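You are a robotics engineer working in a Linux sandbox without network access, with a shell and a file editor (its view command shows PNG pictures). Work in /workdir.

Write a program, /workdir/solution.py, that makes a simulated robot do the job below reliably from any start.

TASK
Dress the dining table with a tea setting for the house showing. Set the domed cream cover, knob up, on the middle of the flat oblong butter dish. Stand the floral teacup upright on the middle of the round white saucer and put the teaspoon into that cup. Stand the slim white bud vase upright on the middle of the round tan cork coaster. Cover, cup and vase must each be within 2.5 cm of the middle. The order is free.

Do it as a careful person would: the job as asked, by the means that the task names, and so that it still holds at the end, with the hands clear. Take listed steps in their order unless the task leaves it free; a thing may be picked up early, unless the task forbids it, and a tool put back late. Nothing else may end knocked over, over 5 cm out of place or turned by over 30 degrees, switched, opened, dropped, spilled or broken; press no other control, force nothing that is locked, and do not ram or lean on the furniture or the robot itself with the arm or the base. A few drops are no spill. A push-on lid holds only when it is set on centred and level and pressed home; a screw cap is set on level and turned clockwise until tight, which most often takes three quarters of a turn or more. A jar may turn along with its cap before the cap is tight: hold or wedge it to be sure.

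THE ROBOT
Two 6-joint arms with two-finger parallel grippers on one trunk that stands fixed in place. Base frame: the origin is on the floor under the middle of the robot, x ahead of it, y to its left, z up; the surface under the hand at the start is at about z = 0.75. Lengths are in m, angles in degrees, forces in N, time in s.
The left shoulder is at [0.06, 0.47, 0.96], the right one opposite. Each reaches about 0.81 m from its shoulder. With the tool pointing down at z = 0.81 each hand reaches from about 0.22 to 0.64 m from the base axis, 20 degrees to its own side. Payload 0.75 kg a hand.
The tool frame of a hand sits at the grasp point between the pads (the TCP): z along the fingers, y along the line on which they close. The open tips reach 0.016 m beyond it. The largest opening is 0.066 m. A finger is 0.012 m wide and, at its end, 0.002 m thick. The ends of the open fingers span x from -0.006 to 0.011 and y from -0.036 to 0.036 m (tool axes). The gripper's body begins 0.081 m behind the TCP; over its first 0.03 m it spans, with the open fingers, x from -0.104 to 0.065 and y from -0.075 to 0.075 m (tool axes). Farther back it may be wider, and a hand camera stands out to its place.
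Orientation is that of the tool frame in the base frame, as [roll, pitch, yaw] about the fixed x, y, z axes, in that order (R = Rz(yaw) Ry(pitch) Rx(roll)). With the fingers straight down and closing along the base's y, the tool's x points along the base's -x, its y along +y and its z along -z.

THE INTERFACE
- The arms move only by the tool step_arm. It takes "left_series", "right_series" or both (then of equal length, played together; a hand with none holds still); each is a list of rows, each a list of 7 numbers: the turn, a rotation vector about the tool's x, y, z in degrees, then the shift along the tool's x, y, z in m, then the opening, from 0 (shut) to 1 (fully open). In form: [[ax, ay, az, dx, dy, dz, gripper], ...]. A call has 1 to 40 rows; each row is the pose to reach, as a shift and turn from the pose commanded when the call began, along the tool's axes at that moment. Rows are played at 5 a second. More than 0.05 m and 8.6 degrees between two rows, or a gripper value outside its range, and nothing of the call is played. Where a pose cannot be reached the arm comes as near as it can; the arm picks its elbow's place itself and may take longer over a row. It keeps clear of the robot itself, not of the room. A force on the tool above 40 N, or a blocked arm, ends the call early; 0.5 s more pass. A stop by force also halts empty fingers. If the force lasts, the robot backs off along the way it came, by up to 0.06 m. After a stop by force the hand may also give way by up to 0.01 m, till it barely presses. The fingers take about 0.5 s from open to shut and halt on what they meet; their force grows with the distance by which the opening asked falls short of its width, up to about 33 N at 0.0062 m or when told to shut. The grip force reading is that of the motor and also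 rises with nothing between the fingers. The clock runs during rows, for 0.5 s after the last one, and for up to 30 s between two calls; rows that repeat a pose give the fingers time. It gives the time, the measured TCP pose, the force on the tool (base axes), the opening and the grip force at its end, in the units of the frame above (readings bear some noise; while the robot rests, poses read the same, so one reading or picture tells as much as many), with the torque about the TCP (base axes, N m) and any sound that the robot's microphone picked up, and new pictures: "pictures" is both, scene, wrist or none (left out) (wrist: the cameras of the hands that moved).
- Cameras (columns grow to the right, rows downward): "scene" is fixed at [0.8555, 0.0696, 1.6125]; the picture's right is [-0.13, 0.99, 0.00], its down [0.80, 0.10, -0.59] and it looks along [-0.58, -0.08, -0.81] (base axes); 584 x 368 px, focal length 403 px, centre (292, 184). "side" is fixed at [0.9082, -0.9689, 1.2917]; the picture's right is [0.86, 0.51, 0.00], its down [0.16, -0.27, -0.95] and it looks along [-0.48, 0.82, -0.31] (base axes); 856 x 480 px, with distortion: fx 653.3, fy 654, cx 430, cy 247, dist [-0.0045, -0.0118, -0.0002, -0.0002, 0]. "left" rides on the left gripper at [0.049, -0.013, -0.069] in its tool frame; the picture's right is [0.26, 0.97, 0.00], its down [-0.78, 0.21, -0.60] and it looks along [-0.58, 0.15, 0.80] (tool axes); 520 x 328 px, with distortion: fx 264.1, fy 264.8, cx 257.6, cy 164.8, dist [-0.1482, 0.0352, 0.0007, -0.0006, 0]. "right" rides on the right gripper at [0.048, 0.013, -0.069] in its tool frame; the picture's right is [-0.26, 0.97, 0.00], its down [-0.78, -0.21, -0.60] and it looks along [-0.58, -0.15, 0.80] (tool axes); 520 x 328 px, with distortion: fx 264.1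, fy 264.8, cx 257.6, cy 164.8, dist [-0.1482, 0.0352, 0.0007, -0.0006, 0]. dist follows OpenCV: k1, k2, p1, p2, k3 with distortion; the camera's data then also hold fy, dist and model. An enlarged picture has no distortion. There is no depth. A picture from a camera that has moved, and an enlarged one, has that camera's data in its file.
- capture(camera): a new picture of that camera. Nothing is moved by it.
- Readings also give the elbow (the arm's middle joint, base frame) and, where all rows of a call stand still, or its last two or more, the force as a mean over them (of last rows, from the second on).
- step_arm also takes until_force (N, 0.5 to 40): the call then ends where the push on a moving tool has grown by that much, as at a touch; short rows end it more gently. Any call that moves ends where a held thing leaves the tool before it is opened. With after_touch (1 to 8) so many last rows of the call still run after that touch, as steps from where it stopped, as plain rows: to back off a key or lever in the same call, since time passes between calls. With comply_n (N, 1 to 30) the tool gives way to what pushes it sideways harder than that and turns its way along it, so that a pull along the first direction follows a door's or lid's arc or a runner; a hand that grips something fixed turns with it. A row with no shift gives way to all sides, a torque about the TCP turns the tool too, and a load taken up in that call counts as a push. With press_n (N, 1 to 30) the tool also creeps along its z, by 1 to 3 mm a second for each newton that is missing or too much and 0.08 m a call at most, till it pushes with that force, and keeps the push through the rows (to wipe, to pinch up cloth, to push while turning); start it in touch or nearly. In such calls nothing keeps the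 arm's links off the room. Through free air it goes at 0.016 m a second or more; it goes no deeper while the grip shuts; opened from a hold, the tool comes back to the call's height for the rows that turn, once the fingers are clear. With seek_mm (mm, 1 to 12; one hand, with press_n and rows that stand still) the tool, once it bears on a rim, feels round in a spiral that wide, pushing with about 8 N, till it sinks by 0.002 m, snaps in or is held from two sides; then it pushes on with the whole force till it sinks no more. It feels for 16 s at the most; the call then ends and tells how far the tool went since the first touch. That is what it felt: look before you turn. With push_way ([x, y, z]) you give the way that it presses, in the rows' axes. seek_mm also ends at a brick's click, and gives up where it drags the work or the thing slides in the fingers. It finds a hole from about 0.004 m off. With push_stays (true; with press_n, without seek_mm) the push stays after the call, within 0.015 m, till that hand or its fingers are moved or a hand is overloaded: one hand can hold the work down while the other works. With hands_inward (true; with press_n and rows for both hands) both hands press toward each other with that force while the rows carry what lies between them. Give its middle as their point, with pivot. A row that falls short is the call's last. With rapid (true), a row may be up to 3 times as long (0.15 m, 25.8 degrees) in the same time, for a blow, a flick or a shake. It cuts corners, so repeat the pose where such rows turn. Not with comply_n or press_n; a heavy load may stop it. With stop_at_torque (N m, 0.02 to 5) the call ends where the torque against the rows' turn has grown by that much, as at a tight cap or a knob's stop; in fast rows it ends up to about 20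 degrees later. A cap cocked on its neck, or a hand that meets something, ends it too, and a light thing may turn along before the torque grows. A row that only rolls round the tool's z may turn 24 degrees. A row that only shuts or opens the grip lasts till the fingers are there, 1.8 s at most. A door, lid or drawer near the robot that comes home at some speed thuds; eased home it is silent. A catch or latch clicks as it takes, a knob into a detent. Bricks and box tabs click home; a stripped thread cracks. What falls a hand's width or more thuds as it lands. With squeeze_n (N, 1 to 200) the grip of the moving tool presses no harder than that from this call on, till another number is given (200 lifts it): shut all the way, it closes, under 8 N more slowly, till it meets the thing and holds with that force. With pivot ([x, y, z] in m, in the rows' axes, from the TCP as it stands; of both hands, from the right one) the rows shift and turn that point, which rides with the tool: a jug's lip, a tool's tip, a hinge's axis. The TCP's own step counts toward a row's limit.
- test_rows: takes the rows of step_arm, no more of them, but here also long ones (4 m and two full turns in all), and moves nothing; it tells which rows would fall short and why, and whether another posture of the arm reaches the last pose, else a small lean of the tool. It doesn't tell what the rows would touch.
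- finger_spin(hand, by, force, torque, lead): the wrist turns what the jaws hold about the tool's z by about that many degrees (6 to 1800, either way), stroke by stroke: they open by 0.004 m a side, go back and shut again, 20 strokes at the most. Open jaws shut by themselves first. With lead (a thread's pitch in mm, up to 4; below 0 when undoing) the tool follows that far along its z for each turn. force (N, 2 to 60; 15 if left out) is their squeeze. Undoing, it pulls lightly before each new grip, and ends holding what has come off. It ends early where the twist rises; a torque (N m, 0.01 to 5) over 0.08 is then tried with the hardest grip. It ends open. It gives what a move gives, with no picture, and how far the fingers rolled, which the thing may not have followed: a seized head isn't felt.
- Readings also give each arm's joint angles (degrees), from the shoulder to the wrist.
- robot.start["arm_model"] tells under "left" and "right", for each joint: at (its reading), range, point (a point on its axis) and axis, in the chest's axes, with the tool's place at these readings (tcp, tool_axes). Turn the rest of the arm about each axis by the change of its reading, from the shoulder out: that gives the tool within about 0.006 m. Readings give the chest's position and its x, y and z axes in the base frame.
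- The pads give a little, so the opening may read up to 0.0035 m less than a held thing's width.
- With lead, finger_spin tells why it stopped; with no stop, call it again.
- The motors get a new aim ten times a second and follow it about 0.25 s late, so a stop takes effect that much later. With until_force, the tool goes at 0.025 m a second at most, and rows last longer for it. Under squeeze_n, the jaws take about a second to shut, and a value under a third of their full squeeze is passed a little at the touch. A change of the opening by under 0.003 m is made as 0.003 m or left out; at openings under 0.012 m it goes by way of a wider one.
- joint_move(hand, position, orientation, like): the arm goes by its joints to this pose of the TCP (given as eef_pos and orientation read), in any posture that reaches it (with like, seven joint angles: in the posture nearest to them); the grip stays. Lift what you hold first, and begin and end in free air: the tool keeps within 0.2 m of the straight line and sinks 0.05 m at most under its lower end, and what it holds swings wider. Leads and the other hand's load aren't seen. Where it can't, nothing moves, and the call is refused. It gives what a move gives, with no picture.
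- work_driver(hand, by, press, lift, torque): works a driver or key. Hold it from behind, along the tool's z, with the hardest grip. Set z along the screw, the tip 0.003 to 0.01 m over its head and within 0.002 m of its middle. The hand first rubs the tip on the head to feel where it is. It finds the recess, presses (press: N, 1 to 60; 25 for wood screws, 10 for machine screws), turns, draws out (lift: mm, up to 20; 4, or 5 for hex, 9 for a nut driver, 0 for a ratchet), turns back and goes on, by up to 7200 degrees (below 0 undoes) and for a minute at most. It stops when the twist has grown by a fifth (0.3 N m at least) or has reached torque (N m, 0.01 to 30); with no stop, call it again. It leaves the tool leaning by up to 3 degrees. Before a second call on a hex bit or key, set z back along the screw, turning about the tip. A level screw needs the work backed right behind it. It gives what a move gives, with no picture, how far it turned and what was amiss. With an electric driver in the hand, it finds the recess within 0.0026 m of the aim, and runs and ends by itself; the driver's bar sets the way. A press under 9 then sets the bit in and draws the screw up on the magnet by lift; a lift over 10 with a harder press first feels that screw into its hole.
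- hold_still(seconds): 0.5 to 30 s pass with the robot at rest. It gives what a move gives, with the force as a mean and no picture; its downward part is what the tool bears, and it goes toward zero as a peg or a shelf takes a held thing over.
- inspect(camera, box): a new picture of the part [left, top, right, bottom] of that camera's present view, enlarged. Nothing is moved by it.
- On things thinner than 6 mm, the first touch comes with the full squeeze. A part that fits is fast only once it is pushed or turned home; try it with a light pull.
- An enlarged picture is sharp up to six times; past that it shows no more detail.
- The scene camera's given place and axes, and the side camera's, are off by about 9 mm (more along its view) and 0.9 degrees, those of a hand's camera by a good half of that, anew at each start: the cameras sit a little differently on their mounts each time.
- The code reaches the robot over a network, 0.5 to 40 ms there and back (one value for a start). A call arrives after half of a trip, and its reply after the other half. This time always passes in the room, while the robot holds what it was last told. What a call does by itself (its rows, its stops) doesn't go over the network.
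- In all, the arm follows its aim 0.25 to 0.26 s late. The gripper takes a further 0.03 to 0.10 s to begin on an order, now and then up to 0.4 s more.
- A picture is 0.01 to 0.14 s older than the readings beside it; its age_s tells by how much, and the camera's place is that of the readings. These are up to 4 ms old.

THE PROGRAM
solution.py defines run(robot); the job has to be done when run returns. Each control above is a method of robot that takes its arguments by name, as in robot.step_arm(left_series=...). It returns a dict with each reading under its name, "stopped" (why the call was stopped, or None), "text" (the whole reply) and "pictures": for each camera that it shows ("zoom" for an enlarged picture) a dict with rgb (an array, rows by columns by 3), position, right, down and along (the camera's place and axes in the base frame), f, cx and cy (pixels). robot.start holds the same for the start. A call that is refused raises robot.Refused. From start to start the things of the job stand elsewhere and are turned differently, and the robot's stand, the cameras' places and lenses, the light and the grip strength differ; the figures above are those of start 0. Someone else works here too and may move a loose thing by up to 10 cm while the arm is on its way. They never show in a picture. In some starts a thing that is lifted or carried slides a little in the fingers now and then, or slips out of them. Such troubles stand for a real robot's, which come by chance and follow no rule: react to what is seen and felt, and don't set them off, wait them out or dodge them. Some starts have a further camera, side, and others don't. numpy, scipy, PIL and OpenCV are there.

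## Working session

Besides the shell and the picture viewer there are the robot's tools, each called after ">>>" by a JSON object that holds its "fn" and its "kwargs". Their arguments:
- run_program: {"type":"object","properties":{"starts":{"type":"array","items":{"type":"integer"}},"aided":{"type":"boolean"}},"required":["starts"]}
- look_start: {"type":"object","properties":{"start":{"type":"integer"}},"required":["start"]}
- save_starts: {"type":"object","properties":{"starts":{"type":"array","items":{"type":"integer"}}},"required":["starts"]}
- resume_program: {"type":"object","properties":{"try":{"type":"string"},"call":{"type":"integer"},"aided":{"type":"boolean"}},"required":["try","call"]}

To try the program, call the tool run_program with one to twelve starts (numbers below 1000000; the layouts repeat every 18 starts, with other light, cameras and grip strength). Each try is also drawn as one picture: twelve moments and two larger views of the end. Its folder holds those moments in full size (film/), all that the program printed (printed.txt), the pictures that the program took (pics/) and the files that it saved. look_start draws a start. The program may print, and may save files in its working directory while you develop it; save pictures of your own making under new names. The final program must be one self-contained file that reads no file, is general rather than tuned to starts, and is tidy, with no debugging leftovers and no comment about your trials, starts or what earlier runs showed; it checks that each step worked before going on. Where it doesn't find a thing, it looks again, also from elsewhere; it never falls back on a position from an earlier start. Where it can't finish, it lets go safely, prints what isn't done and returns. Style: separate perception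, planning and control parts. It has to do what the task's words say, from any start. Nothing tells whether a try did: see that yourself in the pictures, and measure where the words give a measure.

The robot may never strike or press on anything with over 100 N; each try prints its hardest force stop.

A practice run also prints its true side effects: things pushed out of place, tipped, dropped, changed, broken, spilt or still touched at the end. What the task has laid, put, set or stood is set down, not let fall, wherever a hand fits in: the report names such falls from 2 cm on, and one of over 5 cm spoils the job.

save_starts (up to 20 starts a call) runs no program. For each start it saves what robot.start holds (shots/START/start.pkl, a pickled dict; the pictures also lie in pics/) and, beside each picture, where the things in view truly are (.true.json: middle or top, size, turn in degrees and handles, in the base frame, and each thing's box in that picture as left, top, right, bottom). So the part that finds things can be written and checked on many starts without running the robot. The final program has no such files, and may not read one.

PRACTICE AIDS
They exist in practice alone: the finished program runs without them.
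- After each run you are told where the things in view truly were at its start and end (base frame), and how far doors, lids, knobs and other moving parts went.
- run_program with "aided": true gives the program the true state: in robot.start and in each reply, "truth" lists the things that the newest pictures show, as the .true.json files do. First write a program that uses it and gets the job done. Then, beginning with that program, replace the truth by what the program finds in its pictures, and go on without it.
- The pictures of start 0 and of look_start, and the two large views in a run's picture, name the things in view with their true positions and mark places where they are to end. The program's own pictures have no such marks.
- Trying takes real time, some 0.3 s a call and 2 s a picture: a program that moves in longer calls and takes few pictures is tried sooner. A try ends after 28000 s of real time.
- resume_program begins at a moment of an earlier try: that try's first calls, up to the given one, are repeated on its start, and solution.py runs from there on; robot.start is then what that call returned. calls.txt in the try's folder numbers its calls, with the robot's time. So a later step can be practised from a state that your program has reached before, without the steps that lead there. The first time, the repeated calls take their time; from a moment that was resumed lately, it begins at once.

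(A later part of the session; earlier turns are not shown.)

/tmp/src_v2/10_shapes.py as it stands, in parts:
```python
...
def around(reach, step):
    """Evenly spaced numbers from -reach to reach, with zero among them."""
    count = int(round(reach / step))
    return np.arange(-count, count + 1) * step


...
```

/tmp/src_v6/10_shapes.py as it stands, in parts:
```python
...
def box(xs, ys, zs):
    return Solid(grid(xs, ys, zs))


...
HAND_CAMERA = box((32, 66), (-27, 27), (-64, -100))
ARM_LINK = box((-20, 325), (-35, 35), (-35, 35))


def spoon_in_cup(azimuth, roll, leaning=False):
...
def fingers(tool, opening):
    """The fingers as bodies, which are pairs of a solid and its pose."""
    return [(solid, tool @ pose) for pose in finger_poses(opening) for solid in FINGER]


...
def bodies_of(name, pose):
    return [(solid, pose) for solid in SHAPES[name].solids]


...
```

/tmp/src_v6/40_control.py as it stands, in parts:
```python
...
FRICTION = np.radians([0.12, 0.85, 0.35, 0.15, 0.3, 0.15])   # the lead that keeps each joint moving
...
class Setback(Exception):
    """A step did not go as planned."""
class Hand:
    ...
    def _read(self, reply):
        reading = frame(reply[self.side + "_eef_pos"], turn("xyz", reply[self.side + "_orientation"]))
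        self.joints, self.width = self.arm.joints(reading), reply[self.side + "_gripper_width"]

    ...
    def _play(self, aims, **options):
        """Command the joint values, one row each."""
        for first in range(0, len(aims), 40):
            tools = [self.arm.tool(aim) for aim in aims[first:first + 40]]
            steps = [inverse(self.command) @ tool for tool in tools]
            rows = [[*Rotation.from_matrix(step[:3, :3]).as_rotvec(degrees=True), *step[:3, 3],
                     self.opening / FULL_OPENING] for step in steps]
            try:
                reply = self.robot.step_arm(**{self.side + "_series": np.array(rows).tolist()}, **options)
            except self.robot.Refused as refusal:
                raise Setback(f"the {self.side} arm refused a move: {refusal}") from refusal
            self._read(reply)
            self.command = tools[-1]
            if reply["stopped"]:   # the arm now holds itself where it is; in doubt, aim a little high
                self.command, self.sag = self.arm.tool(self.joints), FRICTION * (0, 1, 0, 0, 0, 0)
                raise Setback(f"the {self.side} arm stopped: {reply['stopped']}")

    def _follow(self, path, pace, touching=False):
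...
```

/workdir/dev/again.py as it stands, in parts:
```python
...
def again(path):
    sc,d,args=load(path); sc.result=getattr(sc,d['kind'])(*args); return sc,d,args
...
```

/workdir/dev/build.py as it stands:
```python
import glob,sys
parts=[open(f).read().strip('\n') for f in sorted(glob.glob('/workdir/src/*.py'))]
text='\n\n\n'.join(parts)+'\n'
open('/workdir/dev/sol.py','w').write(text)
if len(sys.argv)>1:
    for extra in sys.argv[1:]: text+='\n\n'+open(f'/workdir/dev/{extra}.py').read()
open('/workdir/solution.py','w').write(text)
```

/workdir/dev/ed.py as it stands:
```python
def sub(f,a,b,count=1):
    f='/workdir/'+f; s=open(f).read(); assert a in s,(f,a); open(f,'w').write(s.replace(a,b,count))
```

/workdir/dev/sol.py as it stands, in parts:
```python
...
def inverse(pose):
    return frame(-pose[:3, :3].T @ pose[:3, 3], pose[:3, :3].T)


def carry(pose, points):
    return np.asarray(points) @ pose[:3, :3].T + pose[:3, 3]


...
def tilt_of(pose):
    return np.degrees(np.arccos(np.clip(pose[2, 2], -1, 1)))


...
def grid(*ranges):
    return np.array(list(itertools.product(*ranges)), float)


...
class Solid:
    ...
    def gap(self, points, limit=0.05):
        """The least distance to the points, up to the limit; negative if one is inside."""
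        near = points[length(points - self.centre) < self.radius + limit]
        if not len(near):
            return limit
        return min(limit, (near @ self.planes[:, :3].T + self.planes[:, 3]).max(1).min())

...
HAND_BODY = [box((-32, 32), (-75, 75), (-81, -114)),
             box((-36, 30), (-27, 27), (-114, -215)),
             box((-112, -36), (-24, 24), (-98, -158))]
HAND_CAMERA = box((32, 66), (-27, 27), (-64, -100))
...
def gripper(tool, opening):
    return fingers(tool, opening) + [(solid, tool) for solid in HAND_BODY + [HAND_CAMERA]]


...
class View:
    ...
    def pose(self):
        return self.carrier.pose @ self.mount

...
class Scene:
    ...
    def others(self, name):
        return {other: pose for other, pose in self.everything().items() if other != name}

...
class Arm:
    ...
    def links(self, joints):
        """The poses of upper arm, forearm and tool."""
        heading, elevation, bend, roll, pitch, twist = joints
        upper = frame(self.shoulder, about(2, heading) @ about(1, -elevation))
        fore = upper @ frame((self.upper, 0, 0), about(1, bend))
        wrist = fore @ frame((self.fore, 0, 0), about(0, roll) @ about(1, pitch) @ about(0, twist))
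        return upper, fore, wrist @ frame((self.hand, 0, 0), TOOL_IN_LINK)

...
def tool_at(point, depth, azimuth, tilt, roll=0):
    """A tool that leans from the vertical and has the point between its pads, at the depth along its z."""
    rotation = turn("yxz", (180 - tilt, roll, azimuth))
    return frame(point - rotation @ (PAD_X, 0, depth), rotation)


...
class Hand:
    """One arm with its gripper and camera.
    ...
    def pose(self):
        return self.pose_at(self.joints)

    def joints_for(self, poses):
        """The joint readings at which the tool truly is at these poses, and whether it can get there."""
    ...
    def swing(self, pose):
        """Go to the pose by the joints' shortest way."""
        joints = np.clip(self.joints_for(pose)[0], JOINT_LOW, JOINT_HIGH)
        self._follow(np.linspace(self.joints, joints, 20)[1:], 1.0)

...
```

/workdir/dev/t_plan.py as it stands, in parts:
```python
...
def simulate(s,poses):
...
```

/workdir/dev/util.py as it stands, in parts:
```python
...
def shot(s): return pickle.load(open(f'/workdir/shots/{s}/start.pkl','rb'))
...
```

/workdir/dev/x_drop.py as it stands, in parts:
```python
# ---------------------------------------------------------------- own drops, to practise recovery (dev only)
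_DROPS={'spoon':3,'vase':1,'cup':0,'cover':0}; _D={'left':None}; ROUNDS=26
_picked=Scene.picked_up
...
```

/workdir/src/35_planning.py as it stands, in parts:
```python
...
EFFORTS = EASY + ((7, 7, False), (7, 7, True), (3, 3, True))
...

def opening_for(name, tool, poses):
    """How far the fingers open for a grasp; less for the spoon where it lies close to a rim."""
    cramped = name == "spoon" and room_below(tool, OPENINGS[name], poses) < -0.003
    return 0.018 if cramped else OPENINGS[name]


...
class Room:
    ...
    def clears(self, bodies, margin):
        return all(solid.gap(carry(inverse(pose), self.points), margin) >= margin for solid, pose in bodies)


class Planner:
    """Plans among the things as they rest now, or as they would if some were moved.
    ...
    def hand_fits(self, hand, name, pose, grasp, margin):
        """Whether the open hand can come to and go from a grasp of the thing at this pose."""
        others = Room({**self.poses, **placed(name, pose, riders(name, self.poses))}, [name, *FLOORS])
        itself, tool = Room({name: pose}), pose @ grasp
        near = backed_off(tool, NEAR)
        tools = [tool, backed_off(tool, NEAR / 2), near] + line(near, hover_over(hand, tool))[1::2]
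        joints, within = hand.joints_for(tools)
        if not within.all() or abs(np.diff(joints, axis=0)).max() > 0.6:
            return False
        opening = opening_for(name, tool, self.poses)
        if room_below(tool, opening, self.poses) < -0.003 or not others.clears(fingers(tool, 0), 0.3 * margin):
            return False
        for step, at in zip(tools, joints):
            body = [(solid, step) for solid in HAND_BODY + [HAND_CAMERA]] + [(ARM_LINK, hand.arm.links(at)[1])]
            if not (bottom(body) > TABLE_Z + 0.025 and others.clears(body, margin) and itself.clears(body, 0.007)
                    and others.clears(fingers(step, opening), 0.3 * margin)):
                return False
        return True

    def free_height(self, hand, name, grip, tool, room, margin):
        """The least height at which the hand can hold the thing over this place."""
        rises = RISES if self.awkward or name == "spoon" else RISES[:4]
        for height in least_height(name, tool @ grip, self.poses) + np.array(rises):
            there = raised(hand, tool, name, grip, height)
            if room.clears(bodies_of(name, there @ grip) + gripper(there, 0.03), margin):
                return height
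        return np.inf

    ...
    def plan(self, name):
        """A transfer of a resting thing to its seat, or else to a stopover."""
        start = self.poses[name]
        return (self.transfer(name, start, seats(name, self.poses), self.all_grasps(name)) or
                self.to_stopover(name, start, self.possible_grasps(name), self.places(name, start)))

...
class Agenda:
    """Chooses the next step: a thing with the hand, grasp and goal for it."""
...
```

```bash
cd /workdir && grep -n "DROPPED vase" runs/022_start15/log.txt && awk '/DROPPED vase/{f=1} f' runs/022_start15/log.txt | cut -c1-420 | grep -v "   err\|find " | head -70
```

```text
180:[154 313s] DROPPED vase from 0.014 [ 568.6 -215.7  774.7]
[154 313s] DROPPED vase from 0.014 [ 568.6 -215.7  774.7]
[154 313s] SETBACK in bring own drop of the vase
[154 313s] SETBACK in deliver the vase has slipped from the fingers
[155 315s] MOVED vase [0.55, -0.173, 0.825] -> [0.511, -0.113, 0.777] yaw 30.0 23.0 tilt 94
[160 320s] LOOK 32 dis:93/95/94/91 sau:98/97/95/95 coa:88/86/97/76 cov:82/93/88/92 cup:69/78/81/80 spo:81/68/79/77 vas:87/91/83/72
[160 320s]     left corr [-0.5  0.4 -0.9  0.1  0.   0.1] w 65.9
[160 320s]     right corr [-1.3 -1.5  0.6 -0.  -0.5 -0. ] w 65.9
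[160 320s] plan spoon none cpu 0.2
[160 320s] plan spoon none cpu 0.2
[160 320s] plan spoon none cpu 0.2
[160 320s] plan vase none cpu 0.5
[160 320s] plan vase left goal [375. -50. 750.] tilt 60 q [ -76.   29.   55.   71.   65. -106.] cpu 0.6
[164 340s] LOOK 33 dis:93/94 sau:96/90 coa:89/- cov:81/91 cup:57/79 spo:69/73 vas:87/92
[164 340s]     left corr [ 3.8  1.7  0.7 -1.1  0.6 -0.1] w 65.9
[166 345s] reach miss [ 1.4  1.7  0.7 -0.1  0.   0.4] cpu 0.0
[168 345s] LOOK 34 dis:93/- sau:98/- coa:89/- cov:85/- cup:68/- spo:-/- vas:88/91
[168 345s]     left corr [ 0.1 -1.9  0.9  0.5  0.4 -0. ] w 65.9
[173 354s] reach miss [ 0.4 -0.4  2.1 -0.2  0.   0.2] cpu 0.0
[175 354s] LOOK 35 dis:93/- sau:98/- coa:89/- cov:86/- cup:64/- spo:-/- vas:95/79
[175 354s]     left corr [-0.2 -0.6 -0.6  0.1  0.1 -0.2] w 65.9
[177 358s] reach miss [ 0.5 -0.1 -0.5 -0.1 -0.2  0. ] cpu 0.0
[178 360s] shut width 28.3 z 776.7 tips 12.2 sag [-0.1  1.1  0.3 -0.2 -0.4  0.2] cpu 0.0
[178 360s] pick_up ok cpu 2.6
[179 362s] MOVED vase [0.511, -0.114, 0.776] -> [0.509, -0.111, 0.792] yaw 23.0 21.0 tilt 80
[180 364s] MOVED vase [0.509, -0.111, 0.792] -> [0.511, -0.112, 0.799] yaw 21.0 21.0 tilt 80
[180 364s] reach miss [ 0.8 -0.9  4.5 -0.3 -0.1 -0.1] cpu 0.0
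[182 364s] LOOK 36 dis:93/- sau:98/- coa:89/- cov:86/- cup:67/- spo:-/- vas:89/88
[182 364s]     left corr [ 0.9 -0.4 -0.1 -0.2 -0.3 -0.2] w 28.1 grip [  2.1 -14.    1.7] [-8.2  0.6 10.8] tilt 79.8
[182 364s] safest_path heights 3 4 4 4 4 4 4 4 4 4 4 4 4 4 4 4 4 4 4 4 4 4 4 4 4 4 4 4 4 4 4 4 4 cpu 1.8
[183 371s] STOPPED stopped in row 14 (left hand): the held thing left the tool; the commanded pose is now the measured one | time: 370.6 left_eef_pos: [0.4673, -0.0028, 0.8718] left_orientation: [-174.2, -16.8, -90.2] left_ft_force: [8.8, -10.1, 2.9] left_ft_torque: [0.34, 0.17, -0.06] left_gripper_width: 0.0 left_grip_force: 26.1 left_joint angles: [47.0, 50.9, 0.0, 47.0, 7.8, 65.9, 135.4] left_elbow: [0.244, 0.2721
[183 371s] SETBACK in bring the left arm stopped: stopped in row 14 (left hand): the held thing left the tool; the commanded pose is now the measured one
[184 372s] shut width 0.0 z 878.1 tips 112.5 sag [0.  0.8 0.  0.  0.  0. ] cpu 0.0
[184 372s] SETBACK in deliver the vase has slipped from the fingers
[185 374s] open width 30.0 z 878.4 cpu 0.0
[192 384s] LOOK 37 dis:93/94/96/93 sau:98/98/96/95 coa:89/82/98/78 cov:80/91/88/92 cup:70/78/79/79 spo:81/69/69/72 vas:85/89/80/73
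[192 384s]     left corr [-2.8  0.6 -0.2  0.4 -0.9  0.4] w 65.9
[192 384s]     right corr [ 0.2 -0.2 -0.6 -0.   0.1 -0. ] w 65.9
[192 384s] plan spoon none cpu 0.2
[192 384s] plan spoon none cpu 0.2
[192 384s] plan spoon none cpu 0.2
[192 384s] plan vase left goal [350. -25. 750.] tilt 60 q [ -79.   26.   48.   65.   81. -111.] cpu 0.7
[196 409s] LOOK 38 dis:93/97 sau:97/91 coa:88/- cov:81/- cup:76/68 spo:80/78 vas:85/83
[196 409s]     left corr [ 0.2 -0.9 -0.1  0.2  0.1 -0. ] w 65.9
[199 416s] reach miss [-0.7  0.2 -1.1  0.   0.1  0.2] cpu 0.0
[201 416s] LOOK 39 dis:93/- sau:-/93 coa:89/- cov:82/- cup:98/84 spo:78/85 vas:87/88
[201 416s]     left corr [ 1.   0.4 -0.7 -0.2  0.2  0. ] w 65.9
[206 426s] reach miss [-0.6  0.3  0.6  0.  -0.2 -0.1] cpu 0.0
[208 426s] LOOK 40 dis:93/- sau:-/- coa:89/- cov:83/- cup:86/- spo:84/- vas:89/85
[208 426s]     left corr [-0.  -0.1  0.  -0.2 -0.  -0. ] w 65.9
[211 430s] reach miss [ 0.3  0.3  0.4  0.  -0.2 -0.1] cpu 0.0
[212 432s] shut width 27.9 z 773.8 tips 6.4 sag [-0.   0.4  0.1  0.5 -0.  -0.3] cpu 0.0
[212 432s] pick_up ok cpu 2.7
[213 435s] MOVED vase [0.48, -0.011, 0.776] -> [0.473, -0.008, 0.787] yaw 11.0 10.0 tilt 80
[214 436s] MOVED vase [0.473, -0.008, 0.787] -> [0.477, -0.01, 0.793] yaw 10.0 9.0 tilt 80
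[214 436s] reach miss [-0.1 -0.1  1.2 -0.2 -0.  -0.1] cpu 0.0
[216 436s] LOOK 41 dis:93/- sau:-/99 coa:89/- cov:84/- cup:99/- spo:-/- vas:90/89
[216 436s]     left corr [ 1.1  0.6 -0.1 -0.6  0.7  0.2] w 28.1 grip [  4.  -15.8   0.5] [-12.7  -2.3  18. ] tilt 79.0
[216 436s] safest_path heights 2 3 4 4 4 4 4 4 4 4 4 4 4 5 5 5 5 5 5 5 5 5 5 4 4 4 4 4 4 4 4 4 4 cpu 1.6
[220 450s] LOOK 42 dis:-/97 sau:94/- coa:-/- cov:-/83 cup:92/87 spo:86/- vas:96/93
[220 450s]     left corr [-0.7 -0.3 -0.4  1.1 -0.7  0.6] w 28.1 grip [ 0.4  1.8 -0.2] [-1.2  0.1  0.1] tilt 0.6
[222 454s] reach miss [ 0.2 -0.1 -0.4  0.   0.2 -0.1] cpu 0.0
[224 454s] LOOK 43 dis:-/98 sau:93/- coa:-/- cov:-/88 cup:92/86 spo:87/- vas:91/95
[224 454s]     left corr [ 0.4 -0.   0.2 -0.1  0.2 -0.1] w 28.1 grip [ 0.7 -0.3  0.7] [ 0.1  0.  -0.2] tilt 0.2
[224 454s] bring ok cpu 3.6
[226 458s] reach miss [-0.4 -0.7 -0.7  0.1  0.1 -0.4] cpu 0.0
[228 461s] open width 65.9 z 882.3 cpu 0.0
[230 461s] LOOK 44 dis:-/98 sau:91/75 coa:-/- cov:-/89 cup:93/88 spo:85/- vas:87/94
[230 461s]     left corr [ 0.8  0.1  1.1 -0.1  0.4 -0. ] w 65.9
[230 461s] set_down ok cpu 0.9
[230 461s] deliver ok cpu 5.4
```

```bash
cd /workdir && awk '/DROPPED spoon/{f=1} f' runs/022_start3/log.txt | cut -c1-200 | grep "DROPPED\|plan \|aside\|MOVED spoon\|find spoon\|SETBACK" | head -60
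```

```text
[119 216s] DROPPED spoon from 0.097 [286.   45.4 880.5]
[119 216s] SETBACK in bring own drop of the spoon
[119 216s] SETBACK in deliver the spoon has slipped from the fingers
[127 224s] find spoon spots 4 -> [254.  94. 750.] 0.48 cpu 13.5
[129 224s] find spoon spots 4 -> [230. 168. 765.] 0.52 cpu 4.2
[129 224s] find spoon spots 45 -> None 0.00 cpu 53.1
[131 224s] find spoon spots 4 -> [ 224. -106.  765.] 0.49 cpu 3.1
[134 224s] find spoon spots 4 -> [232. 163. 765.] 0.51 cpu 4.2
[136 224s] find spoon spots 4 -> [ 220. -276.  765.] 0.45 cpu 3.4
[137 224s] find spoon spots 4 -> None 0.00 cpu 2.9
[138 224s] find spoon spots 4 -> None 0.00 cpu 3.3
[139 224s] find spoon spots 4 -> None 0.00 cpu 3.1
[140 224s] find spoon spots 4 -> None 0.00 cpu 3.0
[141 224s] find spoon spots 4 -> None 0.00 cpu 3.1
[141 224s] plan vase right goal [ 265. -176.  756.] tilt 0 q [ 55.  69. 101.   0.  56.   8.] cpu 0.0
[154 322s] DROPPED vase from 0.002 [ 461.4 -235.1  762.7]
[154 322s] SETBACK in reach own drop of the vase
[154 322s] SETBACK in deliver the vase has slipped from the fingers
[161 329s] find spoon spots 4 -> [254.  94. 750.] 0.49 cpu 12.8
[163 329s] find spoon spots 4 -> [231. 169. 765.] 0.54 cpu 4.0
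[163 329s] find spoon spots 45 -> None 0.00 cpu 52.1
[166 329s] find spoon spots 4 -> [ 225. -108.  765.] 0.48 cpu 2.9
[169 329s] find spoon spots 4 -> [232. 165. 765.] 0.53 cpu 3.6
[171 329s] find spoon spots 4 -> [ 221. -286.  764.] 0.44 cpu 3.0
[173 329s] find spoon spots 4 -> [230. 243. 765.] 0.48 cpu 2.8
[174 329s] find spoon spots 4 -> None 0.00 cpu 2.5
[175 329s] find spoon spots 4 -> None 0.00 cpu 2.8
[176 329s] find spoon spots 4 -> None 0.00 cpu 2.8
[177 329s] find spoon spots 4 -> None 0.00 cpu 2.6
[177 329s] plan vase right goal [ 266. -177.  756.] tilt 60 q [ 76.  45.  83. -39.  97. 146.] cpu 0.1
[212 465s] find spoon spots 4 -> None 0.00 cpu 9.8
[214 465s] find spoon spots 4 -> [229. 166. 765.] 0.53 cpu 3.0
[215 465s] find spoon spots 45 -> [253.  94. 750.] 0.48 cpu 39.9
[217 465s] find spoon spots 4 -> [224. -87. 765.] 0.47 cpu 2.3
[220 465s] find spoon spots 4 -> [232. 161. 765.] 0.49 cpu 3.0
[223 465s] find spoon spots 4 -> [ 221. -301.  750.] 0.46 cpu 2.6
[224 465s] find spoon spots 4 -> None 0.00 cpu 2.4
[225 465s] find spoon spots 4 -> None 0.00 cpu 2.5
[226 465s] find spoon spots 4 -> None 0.00 cpu 2.3
[227 465s] find spoon spots 4 -> None 0.00 cpu 2.2
[228 465s] find spoon spots 4 -> None 0.00 cpu 2.2
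[236 538s] find spoon spots 4 -> [253.  93. 750.] 0.50 cpu 11.3
[238 538s] find spoon spots 4 -> [230. 163. 765.] 0.54 cpu 3.1
[239 538s] find spoon spots 45 -> [252.  95. 750.] 0.47 cpu 41.8
[240 538s] find spoon spots 4 -> None 0.00 cpu 2.5
[244 538s] find spoon spots 4 -> [230. 163. 765.] 0.54 cpu 3.9
[247 538s] find spoon spots 4 -> [ 222. -316.  765.] 0.52 cpu 3.2
[251 538s] find spoon spots 4 -> [230. 287. 765.] 0.57 cpu 3.0
[252 538s] find spoon spots 4 -> None 0.00 cpu 2.7
[253 538s] find spoon spots 4 -> None 0.00 cpu 2.6
[254 538s] find spoon spots 4 -> None 0.00 cpu 2.6
[257 538s] find spoon spots 4 -> [527. 316. 750.] 0.50 cpu 3.1
[257 538s] aside cup left goal [525. 200. 750.] tilt 10 q [-23.  30.  50.  -7.  71.  15.] cpu 1.5
[299 670s] find spoon spots 4 -> [330.   8. 756.] 0.49 cpu 9.1
[301 670s] find spoon spots 4 -> [231. 168. 765.] 0.53 cpu 2.4
[304 670s] find spoon spots 45 -> [479.  63. 760.] 0.62 cpu 43.6
[306 670s] find spoon spots 4 -> [416.  12. 761.] 0.45 cpu 2.6
[311 670s] find spoon spots 4 -> [231. 163. 765.] 0.55 cpu 2.9
[312 670s] find spoon spots 4 -> None 0.00 cpu 2.2
[313 670s] find spoon spots 4 -> None 0.00 cpu 2.3
```

```bash
cd /workdir && awk '/^\[230 461s\] deliver ok/{f=1} f' runs/022_start15/log.txt | cut -c1-520 | grep -v "   err\|find " | head -48; sed -n 236,262p runs/022_start15/calls.txt
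```

```text
[230 461s] deliver ok cpu 5.4
[235 472s] LOOK 45 dis:93/92/97 sau:99/98/97 coa:88/90/98 cov:83/94/93 cup:72/76/78 spo:85/73/76 vas:79/85/74
[235 472s]     left corr [-4.  -0.7 -0.1  0.1 -1.  -0.6] w 65.9
[235 472s]     right corr [ 0.   0.2  0.6 -0.1  0.1 -0. ] w 65.9
[235 472s] plan spoon none cpu 0.2
[235 472s] plan spoon none cpu 0.2
[235 472s] plan spoon none cpu 0.2
[235 472s] plan spoon none cpu 0.2
[235 472s] plan spoon left goal [336.  96. 810.] tilt 23 q [-50.  43.  67. -18.  75.  90.] cpu 0.1
[238 482s] LOOK 46 dis:93/- sau:95/89 coa:88/- cov:82/- cup:75/88 spo:79/81 vas:80/-
[238 482s]     left corr [-0.  -1.2  1.1 -0.1  0.6 -0.2] w 18.1
[240 487s] reach miss [-0.7  0.2  0.3  0.  -0.  -0.1] cpu 0.0
[242 487s] LOOK 47 dis:93/- sau:92/97 coa:88/- cov:82/- cup:73/79 spo:82/90 vas:77/-
[242 487s]     left corr [ 0.6  0.5 -1.4 -0.4 -0.4  0.1] w 18.1
[243 489s] TEXT left hand out of reach, approached as far as the arm can: row 4 (row 4: the arm would meet the robot's body; short by 0.003 m and 0.0 degrees)
[244 491s] TEXT left hand out of reach, approached as far as the arm can: row 3 (row 3: the arm would meet the robot's body; short by 0.004 m and 0.0 degrees)
[245 492s] TEXT left hand out of reach, approached as far as the arm can: row 3 (row 3: the arm would meet the robot's body; short by 0.004 m and 0.0 degrees)
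[246 493s] TEXT left hand out of reach, approached as far as the arm can: row 3 (row 3: the arm would meet the robot's body; short by 0.004 m and 0.0 degrees)
[247 494s] TEXT left hand out of reach, approached as far as the arm can: row 3 (row 3: the arm would meet the robot's body; short by 0.005 m and 1.0 degrees)
[247 494s] SETBACK in reach the left hand does not get where it is sent
[247 494s] SETBACK in pick_up the left hand does not get where it is sent
236 481.6 s step_arm
237 481.7 s capture
238 481.7 s capture
239 486.1 s step_arm
240 487.4 s step_arm
241 487.4 s capture
242 487.4 s capture
243 489.4 s step_arm
244 490.6 s step_arm
245 491.7 s step_arm
246 492.8 s step_arm
247 493.9 s step_arm
248 497.8 s step_arm
```

```bash
cd /workdir && grep -c "out of reach" runs/*/log.txt | grep -v ":0"; grep -h "out of reach" runs/*/log.txt | sed -E 's/^\[[0-9]+ [0-9]+s\] //; s/[0-9.]+/N/g' | sort | uniq -c; tail -12 runs/022_start15/log.txt | cut -c1-400; cd dev; cat > /tmp/t.py <<'EOF'
import sys; sys.path.insert(0,'/workdir/dev')
from again import *
for n in (46,47):
    sc,d,args=again(f'/workdir/runs/022_start15/state{n}.pkl'); h=args[0]
    print(np.degrees(h.joints), h.pose[:3,3]*1e3, h.pose[:3,:3].round(2).tolist(), 'tried', h.tried[-1][:3,3]*1e3, np.degrees(h.joints_for(h.tried[-1])[0]))
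    up,fo,tool=h.arm.links(h.joints_for(h.tried[-1])[0]); print('elbow',fo[:3,3]*1e3,'wrist',(tool[:3,3]-h.arm.hand*tool[:3,2])*1e3)
    for s in HAND_BODY+[HAND_CAMERA]:
        c=carry(tool,s.corners); print('  min x',c[c[:,0].argmin()]*1e3)
EOF
OMP_NUM_THREADS=1 python3 /tmp/t.py
```

```text
runs/013_start11/log.txt:9
runs/018_start50/log.txt:5
runs/022_start15/log.txt:5
     19 TEXT left hand out of reach, approached as far as the arm can: row N (row N: the arm would meet the robot's body; short by N m and N degrees)
[238 482s]     err [ 3.2 -2.8  0. ] 
[240 487s] reach miss [-0.7  0.2  0.3  0.  -0.  -0.1] cpu 0.0
[242 487s] LOOK 47 dis:93/- sau:92/97 coa:88/- cov:82/- cup:73/79 spo:82/90 vas:77/-
[242 487s]     left corr [ 0.6  0.5 -1.4 -0.4 -0.4  0.1] w 18.1
[242 487s]     err [ 3.2 -2.8  0. ] spo[-3.2  1.2  0.4]
[243 489s] TEXT left hand out of reach, approached as far as the arm can: row 4 (row 4: the arm would meet the robot's body; short by 0.003 m and 0.0 degrees)
[244 491s] TEXT left hand out of reach, approached as far as the arm can: row 3 (row 3: the arm would meet the robot's body; short by 0.004 m and 0.0 degrees)
[245 492s] TEXT left hand out of reach, approached as far as the arm can: row 3 (row 3: the arm would meet the robot's body; short by 0.004 m and 0.0 degrees)
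[246 493s] TEXT left hand out of reach, approached as far as the arm can: row 3 (row 3: the arm would meet the robot's body; short by 0.004 m and 0.0 degrees)
[247 494s] TEXT left hand out of reach, approached as far as the arm can: row 3 (row 3: the arm would meet the robot's body; short by 0.005 m and 1.0 degrees)
[247 494s] SETBACK in reach the left hand does not get where it is sent
[247 494s] SETBACK in pick_up the left hand does not get where it is sent
[-87.2  59.4  78.   35.5  77.3 107.4] [192.6  46.9 959.4] [[0.81, -0.31, 0.5], [-0.4, -0.91, 0.09], [0.43, -0.27, -0.86]] tried [290.5  65.9 764.2] [-73.7  39.7  87.2  46.1  46.9  98.7]
elbow [ 126.1  244.  1155.3] wrist [182.9  49.4 934.2]
  min x [177.    2.7 825.6]
  min x [137.5  40.8 923.1]
  min x [110.3  81.6 841.7]
  min x [250.8  17.1 856.3]
[-75.   47.   87.1  40.5  53.3 105.1] [278.5  64.8 817.7] [[0.82, -0.31, 0.48], [-0.39, -0.92, 0.08], [0.41, -0.26, -0.87]] tried [290.5  65.9 764.2] [-73.7  39.8  86.8  45.2  47.4  99.9]
elbow [ 126.1  244.3 1155.6] wrist [183.5  47.9 936.2]
  min x [176.8   2.  827.2]
  min x [138.   39.5 925.3]
  min x [110.4  80.9 844.4]
  min x [250.8  16.1 857.6]
```

View /workdir/runs/022_start15/film.png

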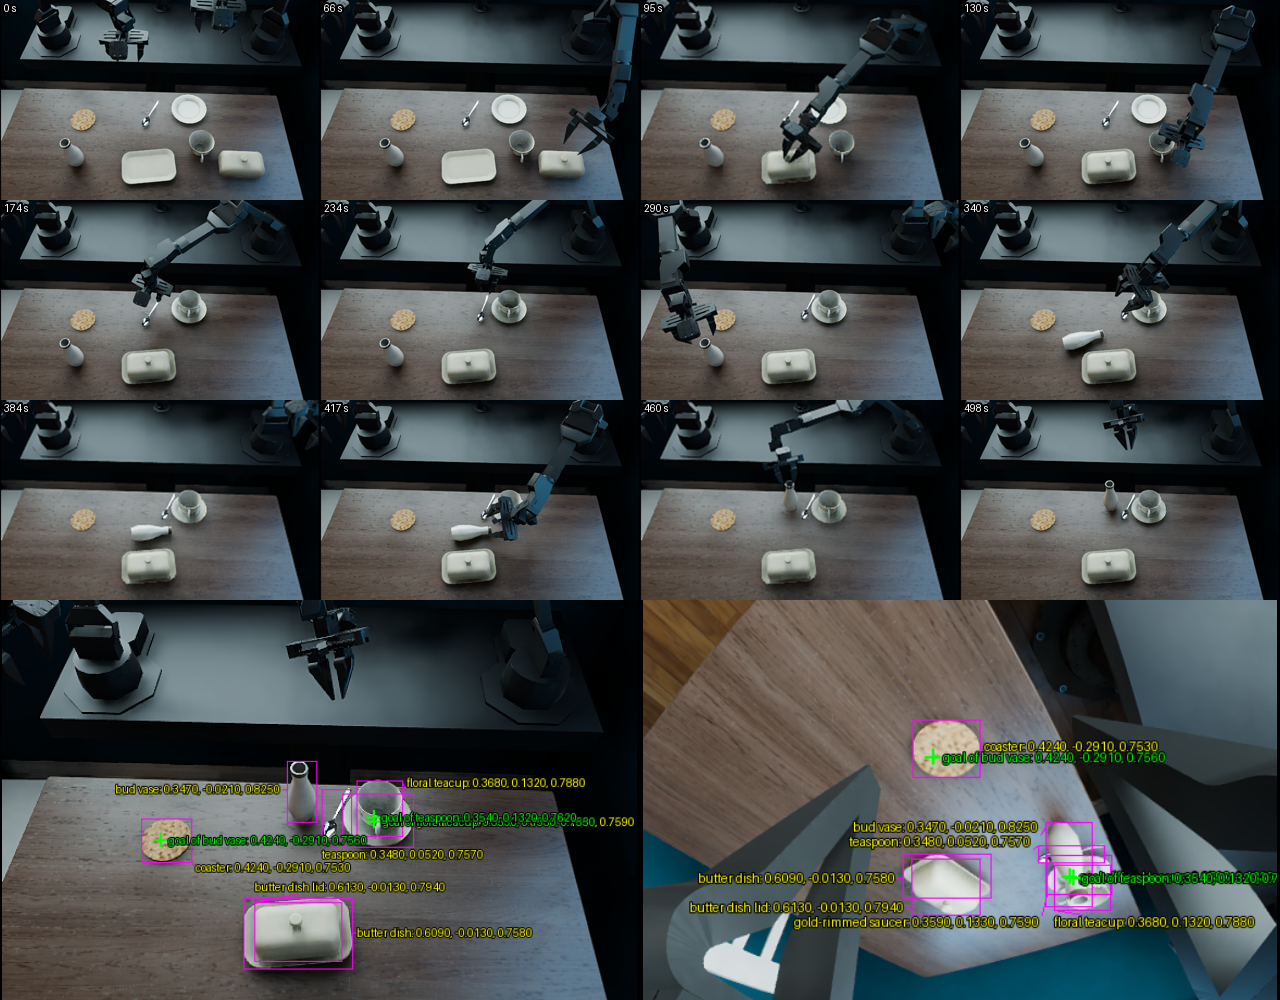

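```bash
cd /workdir && cat > dev/x_probe.py <<'EOF'
def run(robot):
    np.set_printoptions(suppress=True,precision=3,linewidth=200)
    h=Hand(robot,'left')
    def rows(T):
        s=inverse(h.command)@T
        return [[*Rotation.from_matrix(s[:3,:3]).as_rotvec(degrees=True),*s[:3,3],0.0]]
    def ok(T):
        r=robot.test_rows(left_series=np.array(rows(T)).tolist()); return 'body' not in r['text'], r
    for x in (0.0,0.10,0.14,0.16,0.18,0.20):
        lo,hi=0.72,0.95
        for _ in range(7):
            z=(lo+hi)/2
            good,r=ok(tool_at((x,0.05,z),0,-90,0))
            if good: hi=z
            else: lo=z
        print('x',x,'least z',round(hi,3))
    print(r['text'][:400], list(r.keys()))
    h.opening=0.0
    h.swing(tool_at((0.10,0.05,0.92),0,-90,0))
    c0=h.command
    aims=[h.joints_for(tool_at((0.10,0.05,z),0,-90,0))[0]+h.sag for z in np.arange(0.91,0.76,-0.02)]
    steps=[inverse(c0)@h.arm.tool(a) for a in aims]
    r=robot.step_arm(left_series=np.array([[*Rotation.from_matrix(s[:3,:3]).as_rotvec(degrees=True),*s[:3,3],0.0] for s in steps]).tolist())
    print('cmd0',c0[:3,3],'aims z',[round(h.arm.tool(a)[2,3],3) for a in aims]); print(r['text'][:500],r['stopped'],[k for k in r if 'left' in k or 'right' not in k])
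    for dz in (0,0,-0.03):
        r=robot.step_arm(left_series=[[0,0,0,0,0,dz,0.0]]*3); print(dz,r['left_eef_pos'],r['text'][:120].split('time')[0])
EOF
python3 dev/build.py x_probe
```

```text
(no output)
```

>>> {"fn": "run_program", "kwargs": {"starts": [15], "aided": true}}

```text
start 15: the program ran to its end; ended at 10 s after 47 calls; force stops 0; side effects: none; picture: runs/023_start15/film.png
truly, at the start (base frame, m): butter dish lid middle [0.592, 0.312, 0.787], turned 90.0 degrees; butter dish top [0.609, -0.013, 0.756], turned 98.0 degrees; floral teacup middle [0.545, 0.172, 0.783], turned 0.0 degrees; saucer top [0.359, 0.133, 0.755], turned 98.0 degrees; teaspoon middle [0.384, -0.019, 0.757], turned -23.0 degrees; bud vase middle [0.596, -0.276, 0.825], turned 33.0 degrees; coaster top [0.424, -0.291, 0.756], turned 165.0 degrees; gold-rimmed saucer middle [0.359, 0.133, 0.759], turned 98.0 degrees; coaster middle [0.424, -0.291, 0.753], turned 165.0 degrees; butter dish middle [0.609, -0.013, 0.758], turned 98.0 degrees
truly, at the end (base frame, m): butter dish lid middle [0.592, 0.312, 0.787], turned 90.0 degrees; butter dish top [0.609, -0.013, 0.756], turned 98.0 degrees; floral teacup middle [0.545, 0.172, 0.783], turned 0.0 degrees; saucer top [0.359, 0.133, 0.755], turned 98.0 degrees; teaspoon middle [0.384, -0.019, 0.757], turned -23.0 degrees; bud vase middle [0.596, -0.276, 0.825], turned 33.0 degrees; coaster top [0.424, -0.291, 0.756], turned 165.0 degrees; gold-rimmed saucer middle [0.359, 0.133, 0.759], turned 98.0 degrees; coaster middle [0.424, -0.291, 0.753], turned 165.0 degrees; butter dish middle [0.609, -0.013, 0.758], turned 98.0 degrees
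x 0.0 least z 0.848
x 0.1 least z 0.846
x 0.14 least z 0.846
x 0.16 least z 0.846
x 0.18 least z 0.846
x 0.2 least z 0.846
left hand would fall short: row 1 (row 1: the arm would meet the robot's body; short by 0.004 m and 1.0 degrees; no clear posture reaches the last pose from here; it does with the tool turned by [0.0, 15.0, 0.0] degrees about the base axes) ['stopped', 'text', 'left hand would fall short', 'truth', 'pictures']
cmd0 [0.1   0.047 0.92 ] aims z [np.float64(0.911), np.float64(0.891), np.float64(0.871), np.float64(0.851), np.float64(0.831), np.float64(0.811), np.float64(0.791), np.float64(0.771)]
time: 7.0
left_eef_pos: [0.1015, 0.0436, 0.8522]
left_orientation: [179.7, 0.7, 90.1]
left_ft_force: [0.0, -2.8, 7.0]
left_ft_torque: [0.4, -0.05, 0.01]
left_gripper_width: 0.0
left_grip_force: 25.1
left_joint angles: [84.5, 23.1, 0.0, 99.3, -0.2, 56.9, -5.3]
left_elbow: [0.0761, 0.298, 1.2129]
left hand out of reach, approached as far as the arm can: row 5 (row 5: the arm would meet the robot's body; short by 0.015 m and 0.0 degrees)
right_eef_pos: [0.3401, -0.0969, 1.0223]
right_orientation: [ None ['stopped', 'text', 'time', 'left_eef_pos', 'left_orientation', 'left_ft_force', 'left_ft_torque', 'left_gripper_width', 'left_grip_force', 'left_joint angles', 'left_elbow', 'left hand out of reach, approached as far as the arm can', "left joints allow a turn about the tool's z of", 'chest position', 'chest axes', 'truth', 'pictures']
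0 [0.1014, 0.0438, 0.8518] 
0 [0.1015, 0.0441, 0.8518] 
-0.03 [0.1008, 0.0516, 0.8633]
```

```bash
cd /workdir && cat > dev/x_probe.py <<'EOF'
def run(robot):
    np.set_printoptions(suppress=True,precision=3,linewidth=200)
    h=Hand(robot,'left')
    def rows(T):
        s=inverse(h.command)@T
        return [[*Rotation.from_matrix(s[:3,:3]).as_rotvec(degrees=True),*s[:3,3],0.0]]
    def ok(T): return 'body' not in robot.test_rows(left_series=np.array(rows(T)).tolist())['text']
    def corners(T): return np.vstack([carry(p,s.corners) for s,p in gripper(T,0)])
    for y,z,az,tilt in ((0.05,0.82,0,0),(0.05,0.78,0,0),(0.05,0.76,0,0),(0.05,0.76,180,0),(0.05,0.76,-90,0),(0.05,0.76,0,30),(0.05,0.76,0,50),(0.05,0.80,0,60),(0.05,0.76,-60,45),(0.3,0.76,0,30),(0.45,0.76,0,0),(0.45,0.76,0,40)):
        lo,hi=0.15,0.47
        for _ in range(7):
            x=(lo+hi)/2
            if ok(tool_at((x,y,z),0,az,tilt)): hi=x
            else: lo=x
        T=tool_at((hi,y,z),0,az,tilt)
        edge=lambda X,Z:min(s.gap(carry(inverse(p),grid([X],np.arange(-0.6,0.6,0.005),[Z])),0.2) for s,p in gripper(T,0))
        print((y,z,az,tilt),'least x',round(hi,3),'gap to edge',np.array([edge(X,Z) for X,Z in ((0.19,0.81),(0.2,0.81),(0.21,0.81),(0.2,0.82),(0.2,0.83))]))
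EOF
python3 dev/build.py x_probe
```

```text
(no output)
```

>>> {"fn": "run_program", "kwargs": {"starts": [15], "aided": true}}

```text
start 15: the program ran to its end; ended at 0 s after 84 calls; force stops 0; side effects: none; picture: runs/024_start15/film.png
truly, at the start (base frame, m): butter dish lid middle [0.592, 0.312, 0.787], turned 90.0 degrees; butter dish top [0.609, -0.013, 0.756], turned 98.0 degrees; floral teacup middle [0.545, 0.172, 0.783], turned 0.0 degrees; saucer top [0.359, 0.133, 0.755], turned 98.0 degrees; teaspoon middle [0.384, -0.019, 0.757], turned -23.0 degrees; bud vase middle [0.596, -0.276, 0.825], turned 33.0 degrees; coaster top [0.424, -0.291, 0.756], turned 165.0 degrees; gold-rimmed saucer middle [0.359, 0.133, 0.759], turned 98.0 degrees; coaster middle [0.424, -0.291, 0.753], turned 165.0 degrees; butter dish middle [0.609, -0.013, 0.758], turned 98.0 degrees
truly, at the end (base frame, m): butter dish lid middle [0.592, 0.312, 0.787], turned 90.0 degrees; butter dish top [0.609, -0.013, 0.756], turned 98.0 degrees; floral teacup middle [0.545, 0.172, 0.783], turned 0.0 degrees; saucer top [0.359, 0.133, 0.755], turned 98.0 degrees; teaspoon middle [0.384, -0.019, 0.757], turned -23.0 degrees; bud vase middle [0.596, -0.276, 0.825], turned 33.0 degrees; coaster top [0.424, -0.291, 0.756], turned 165.0 degrees; coaster middle [0.424, -0.291, 0.753], turned 165.0 degrees; gold-rimmed saucer middle [0.359, 0.133, 0.759], turned 98.0 degrees; butter dish middle [0.609, -0.013, 0.758], turned 98.0 degrees
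(0.05, 0.82, 0, 0) least x 0.188 gap to edge [ 0.     0.005  0.015  0.002 -0.002]
(0.05, 0.78, 0, 0) least x 0.2 gap to edge [-0.004 -0.004 -0.004 -0.006 -0.004]
(0.05, 0.76, 0, 0) least x 0.2 gap to edge [-0.004 -0.004 -0.004 -0.006 -0.011]
(0.05, 0.76, 180, 0) least x 0.21 gap to edge [-0.004 -0.004 -0.004 -0.006 -0.011]
(0.05, 0.76, -90, 0) least x 0.237 gap to edge [ 0.016  0.006 -0.002  0.006  0.006]
(0.05, 0.76, 0, 30) least x 0.27 gap to edge [-0.015 -0.007  0.002 -0.002 -0.003]
(0.05, 0.76, 0, 50) least x 0.312 gap to edge [ 0.012  0.005 -0.001 -0.001 -0.008]
(0.05, 0.8, 0, 60) least x 0.28 gap to edge [-0.007 -0.002  0.003  0.002 -0.003]
(0.05, 0.76, -60, 45) least x 0.28 gap to edge [-0.008 -0.009 -0.009 -0.016 -0.015]
(0.3, 0.76, 0, 30) least x 0.27 gap to edge [-0.015 -0.007  0.002 -0.002 -0.003]
(0.45, 0.76, 0, 0) least x 0.23 gap to edge [ 0.013  0.004 -0.003  0.004 -0.001]
(0.45, 0.76, 0, 40) least x 0.27 gap to edge [-0.    -0.002 -0.004 -0.01  -0.015]
```

```bash
cd /workdir/dev && python3 - <<'EOF'
from util import *
c=np.array([shot(s)['chest position'] for s in list(range(18))+list(range(100,140))]); print(c.min(0),c.max(0))
EOF
grep -B3 -A3 "out of reach" ../runs/013_start11/log.txt | cut -c1-200 | head -20
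```

```text
[-2.000e-04 -3.000e-04  9.598e-01] [3.000e-04 3.000e-04 9.602e-01]
[496 950s] LOOK 86 dis:97/95 sau:97/87 coa:94/- cov:85/75 vas:84/- cup:82/- spo:54/48
[496 950s]     left corr [ 1.5 -0.2  0.9  0.5  0.1 -0. ] w 31.7
[496 950s]     err [5.3 4.2 0. ] spo[-1.4  7.   8.2]t12
[498 958s] TEXT left hand out of reach, approached as far as the arm can: row 1 (row 1: the arm would meet the robot's body; short by 0.003 m and 0.0 degrees)
[499 959s] TEXT left hand out of reach, approached as far as the arm can: row 1 (row 1: the arm would meet the robot's body; short by 0.01 m and 1.0 degrees)
[500 960s] TEXT left hand out of reach, approached as far as the arm can: row 1 (row 1: the arm would meet the robot's body; short by 0.013 m and 1.0 degrees)
[501 961s] TEXT left hand out of reach, approached as far as the arm can: row 1 (row 1: the arm would meet the robot's body; short by 0.013 m and 1.0 degrees)
[501 961s] SETBACK in reach the left hand does not get where it is sent
[501 961s] SETBACK in pick_up the left hand does not get where it is sent
[510 971s] find spoon spots 4 -> [277. -53. 764.] 0.63 cpu 5.2
--
[524 994s] LOOK 89 dis:97/96 sau:98/85 coa:94/81 cov:85/76 vas:84/- cup:83/- spo:55/49
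[524 994s]     left corr [ 2.  -0.4  0.8  0.5  0.2 -0.1] w 31.7
[524 994s]     err [5.4 4.6 0. ] spo[-3.2  6.3  8.2]t12
[525 1002s] TEXT left hand out of reach, approached as far as the arm can: row 9 (row 9: the arm would meet the robot's body; short by 0.003 m and 0.0 degrees)
[526 1002s] TEXT left hand out of reach, approached as far as the arm can: row 1 (row 1: the arm would meet the robot's body; short by 0.019 m and 2.0 degrees)
[527 1003s] TEXT left hand out of reach, approached as far as the arm can: row 1 (row 1: the arm would meet the robot's body; short by 0.02 m and 2.0 degrees)
[528 1004s] TEXT left hand out of reach, approached as far as the arm can: row 1 (row 1: the arm would meet the robot's body; short by 0.019 m and 2.0 degrees)
[529 1005s] TEXT left hand out of reach, approached as far as the arm can: row 1 (row 1: the arm would meet the robot's body; short by 0.019 m and 2.0 degrees)
[529 1005s] SETBACK in reach the left hand does not get where it is sent
```

```bash
cd /workdir && export OMP_NUM_THREADS=1 && cat > /tmp/e.py <<'EOF'
import sys; sys.path.insert(0,'/workdir/dev')
from ed import sub
sub('src/10_shapes.py','''ARM_LINK = box((-20, 325), (-35, 35), (-35, 35))
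''','''ARM_LINK = box((-20, 325), (-35, 35), (-35, 35))
SHELF = grid((0.12, 0.16, 0.2), around(0.6, 0.01), [0.83])     # points over the shelf that bears the arms, in m
''')
f='src/35_planning.py'
sub(f,'''def opening_for(name, tool, poses):''','''def clears_shelf(hand, tool):
    """The robot keeps its hands off its own shelf, going by their readings."""
    if tool[0, 3] > 0.42:
        return True
    reading = hand.arm.tool(hand.joints_for(tool)[0])
    return all(solid.gap(carry(inverse(pose), SHELF)) > 0.004 for solid, pose in gripper(reading, 0.03))


def opening_for(name, tool, poses):''')
sub(f,'''                    and others.clears(fingers(step, opening), 0.3 * margin)):
''','''                    and others.clears(fingers(step, opening), 0.3 * margin) and clears_shelf(hand, step)):
''')
sub(f,'''            if room.clears(bodies_of(name, there @ grip) + gripper(there, 0.03), margin):
''','''            if room.clears(bodies_of(name, there @ grip) + gripper(there, 0.03), margin) and clears_shelf(hand, there):
''')
f='src/40_control.py'
sub(f,'''                raise Setback(f"the {self.side} arm refused a move: {refusal}") from refusal
            self._read(reply)
            self.command = tools[-1]
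            if reply["stopped"]:   # the arm now holds itself where it is; in doubt, aim a little high
                self.command, self.sag = self.arm.tool(self.joints), FRICTION * (0, 1, 0, 0, 0, 0)
                raise Setback(f"the {self.side} arm stopped: {reply['stopped']}")
''','''                raise self._halted(refusal) from refusal
            self._read(reply)
            self.command = tools[-1]
            if reply["stopped"] or "out of reach" in reply["text"]:
                raise self._halted(reply["stopped"] or "a row was out of its reach")

    def _halted(self, reason):
        """The arm now holds itself about where it is; in doubt, aim a little high."""
        self.command, self.sag = self.arm.tool(self.joints), FRICTION * (0, 1, 0, 0, 0, 0)
        return Setback(f"the {self.side} arm did not finish a move: {reason}")
''')
EOF
python3 /tmp/e.py; python3 dev/build.py x_debug && (cd dev && (PATHS=1 timeout 560 python3 t_plan.py plain 0 11 > /tmp/a2.txt & PATHS=1 timeout 560 python3 t_plan.py plain 11 18 > /tmp/b2.txt; wait; diff <(cat /tmp/a.txt /tmp/b.txt) <(cat /tmp/a2.txt /tmp/b2.txt)); cat > /tmp/t.py <<'EOF'
import sys; sys.path.insert(0,'/workdir/dev')
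from again import *
sc,d,args=again(f'/workdir/runs/022_start15/state46.pkl'); h=args[0]
print(clears_shelf(h,h.tried[-1]))
sc,d,args=again(f'/workdir/runs/022_start15/state45.pkl')
ag=Agenda(sc); ag.order=['spoon','vase','cup','cover']
for e in EFFORTS:
    p=Planner(sc,*e).plan('spoon'); print(e,p and (p[0].side,(sc.poses['spoon']@p[1])[:3,3]*1e3,180-tilt_of(sc.poses['spoon']@p[1])))
EOF
python3 /tmp/t.py)
```

```text
1c1
<   0 | cov l t50/50 b80/39 p36 H5 B39 | cup l t10/10 b105/56 p45 H4 B55 | spo l t30/15 b43/54 p65 H9 B36 | vas r t0/0 b57/92 p61 H4 B44
---
>   0 | cov l t50/50 b80/39 p36 H5 B39 | cup l t10/10 b105/56 p45 H4 B55 | spo r t10/35 b84/49 p36 H9 B40 | vas r t0/0 b57/92 p61 H4 B44
16,17c16,17
<  15 | cov l t50/50 b91/36 p22 22s H5 B33 | cup l t10/10 b50/76 p62 H4 B48 | spo l t0/45 b43/66 p69 H9 B42 | vas r t15/15 b57/103 p41 H4 B52
<  16 | cov l t30/30 b90/41 p34 H5 B40 | cup l t10/10 b124/55 p40 H4 B53 | spo l t20/25 b52/60 p59 H10 B46 | vas r t0/0 b68/96 p60 H4 B54
---
>  15 | cov l t50/50 b91/36 p22 21s H5 B33 | cup l t10/10 b50/76 p62 H4 B48 | spo l t0/45 b43/66 p69 H9 B42 | vas r t15/15 b57/103 p41 H4 B52
>  16 | cov l t30/30 b90/41 p34 H5 B40 | cup l t10/10 b124/55 p40 H4 B53 | spo l t10/35 b47/50 p63 H9 B45 | vas r t0/0 b68/96 p60 H4 B54
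False
(15, 15, False) None
(7, 15, False) None
(7, 12, False) None
(7, 7, False) None
(7, 7, True) None
(3, 3, True) None
```

```bash
cd /workdir/dev && export OMP_NUM_THREADS=1 && cat > /tmp/t.py <<'EOF'
import sys; sys.path.insert(0,'/workdir/dev')
from again import *
sc,d,args=again(f'/workdir/runs/022_start15/state45.pkl')
import t_plan
print(t_plan.simulate(15,dict(sc.poses)))
EOF
python3 /tmp/t.py; (timeout 500 python3 t_plan.py spoon 0 30 > /tmp/a3.txt & timeout 500 python3 t_plan.py spoon 30 60 > /tmp/b3.txt; wait; cat /tmp/a3.txt /tmp/b3.txt | wc -l; grep -h "NONE\|ASIDE" /tmp/a3.txt /tmp/b3.txt | sed -E 's/ t[0-9]+\/[0-9]+//g; s/ p[0-9]+//g; s/ b[0-9]+\/[0-9]+//g')
```

```text
15 | vas r t0/0 b51/90 p62 | spo* l t15/46 b66/60 p67
60
spoon 0 spoon [0.35 0.  ] y-165 t7:  0 | vas r | ASIDE cup l 4s via | spo l | cup l
spoon 14 spoon [ 0.32 -0.  ] y-50 t9: 14 | vas r | ASIDE cup l 5s via | spo l | cup l
spoon 27 spoon [ 0.42 -0.06] y-50 t2:  9 | vas r | ASIDE cup l 4s via | spo l | cup l
spoon 39 spoon [0.36 0.  ] y-141 t7:  3 | vas r | ASIDE cup l 4s via | spo l | cup l
```

```bash
cd /workdir && sed -i "s/_DROPS={'spoon':3,'vase':1,'cup':0,'cover':0}/_DROPS={'spoon':2,'vase':0,'cup':1,'cover':1}/" dev/x_drop.py && python3 dev/build.py x_debug x_drop
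```

```text
(no output)
```

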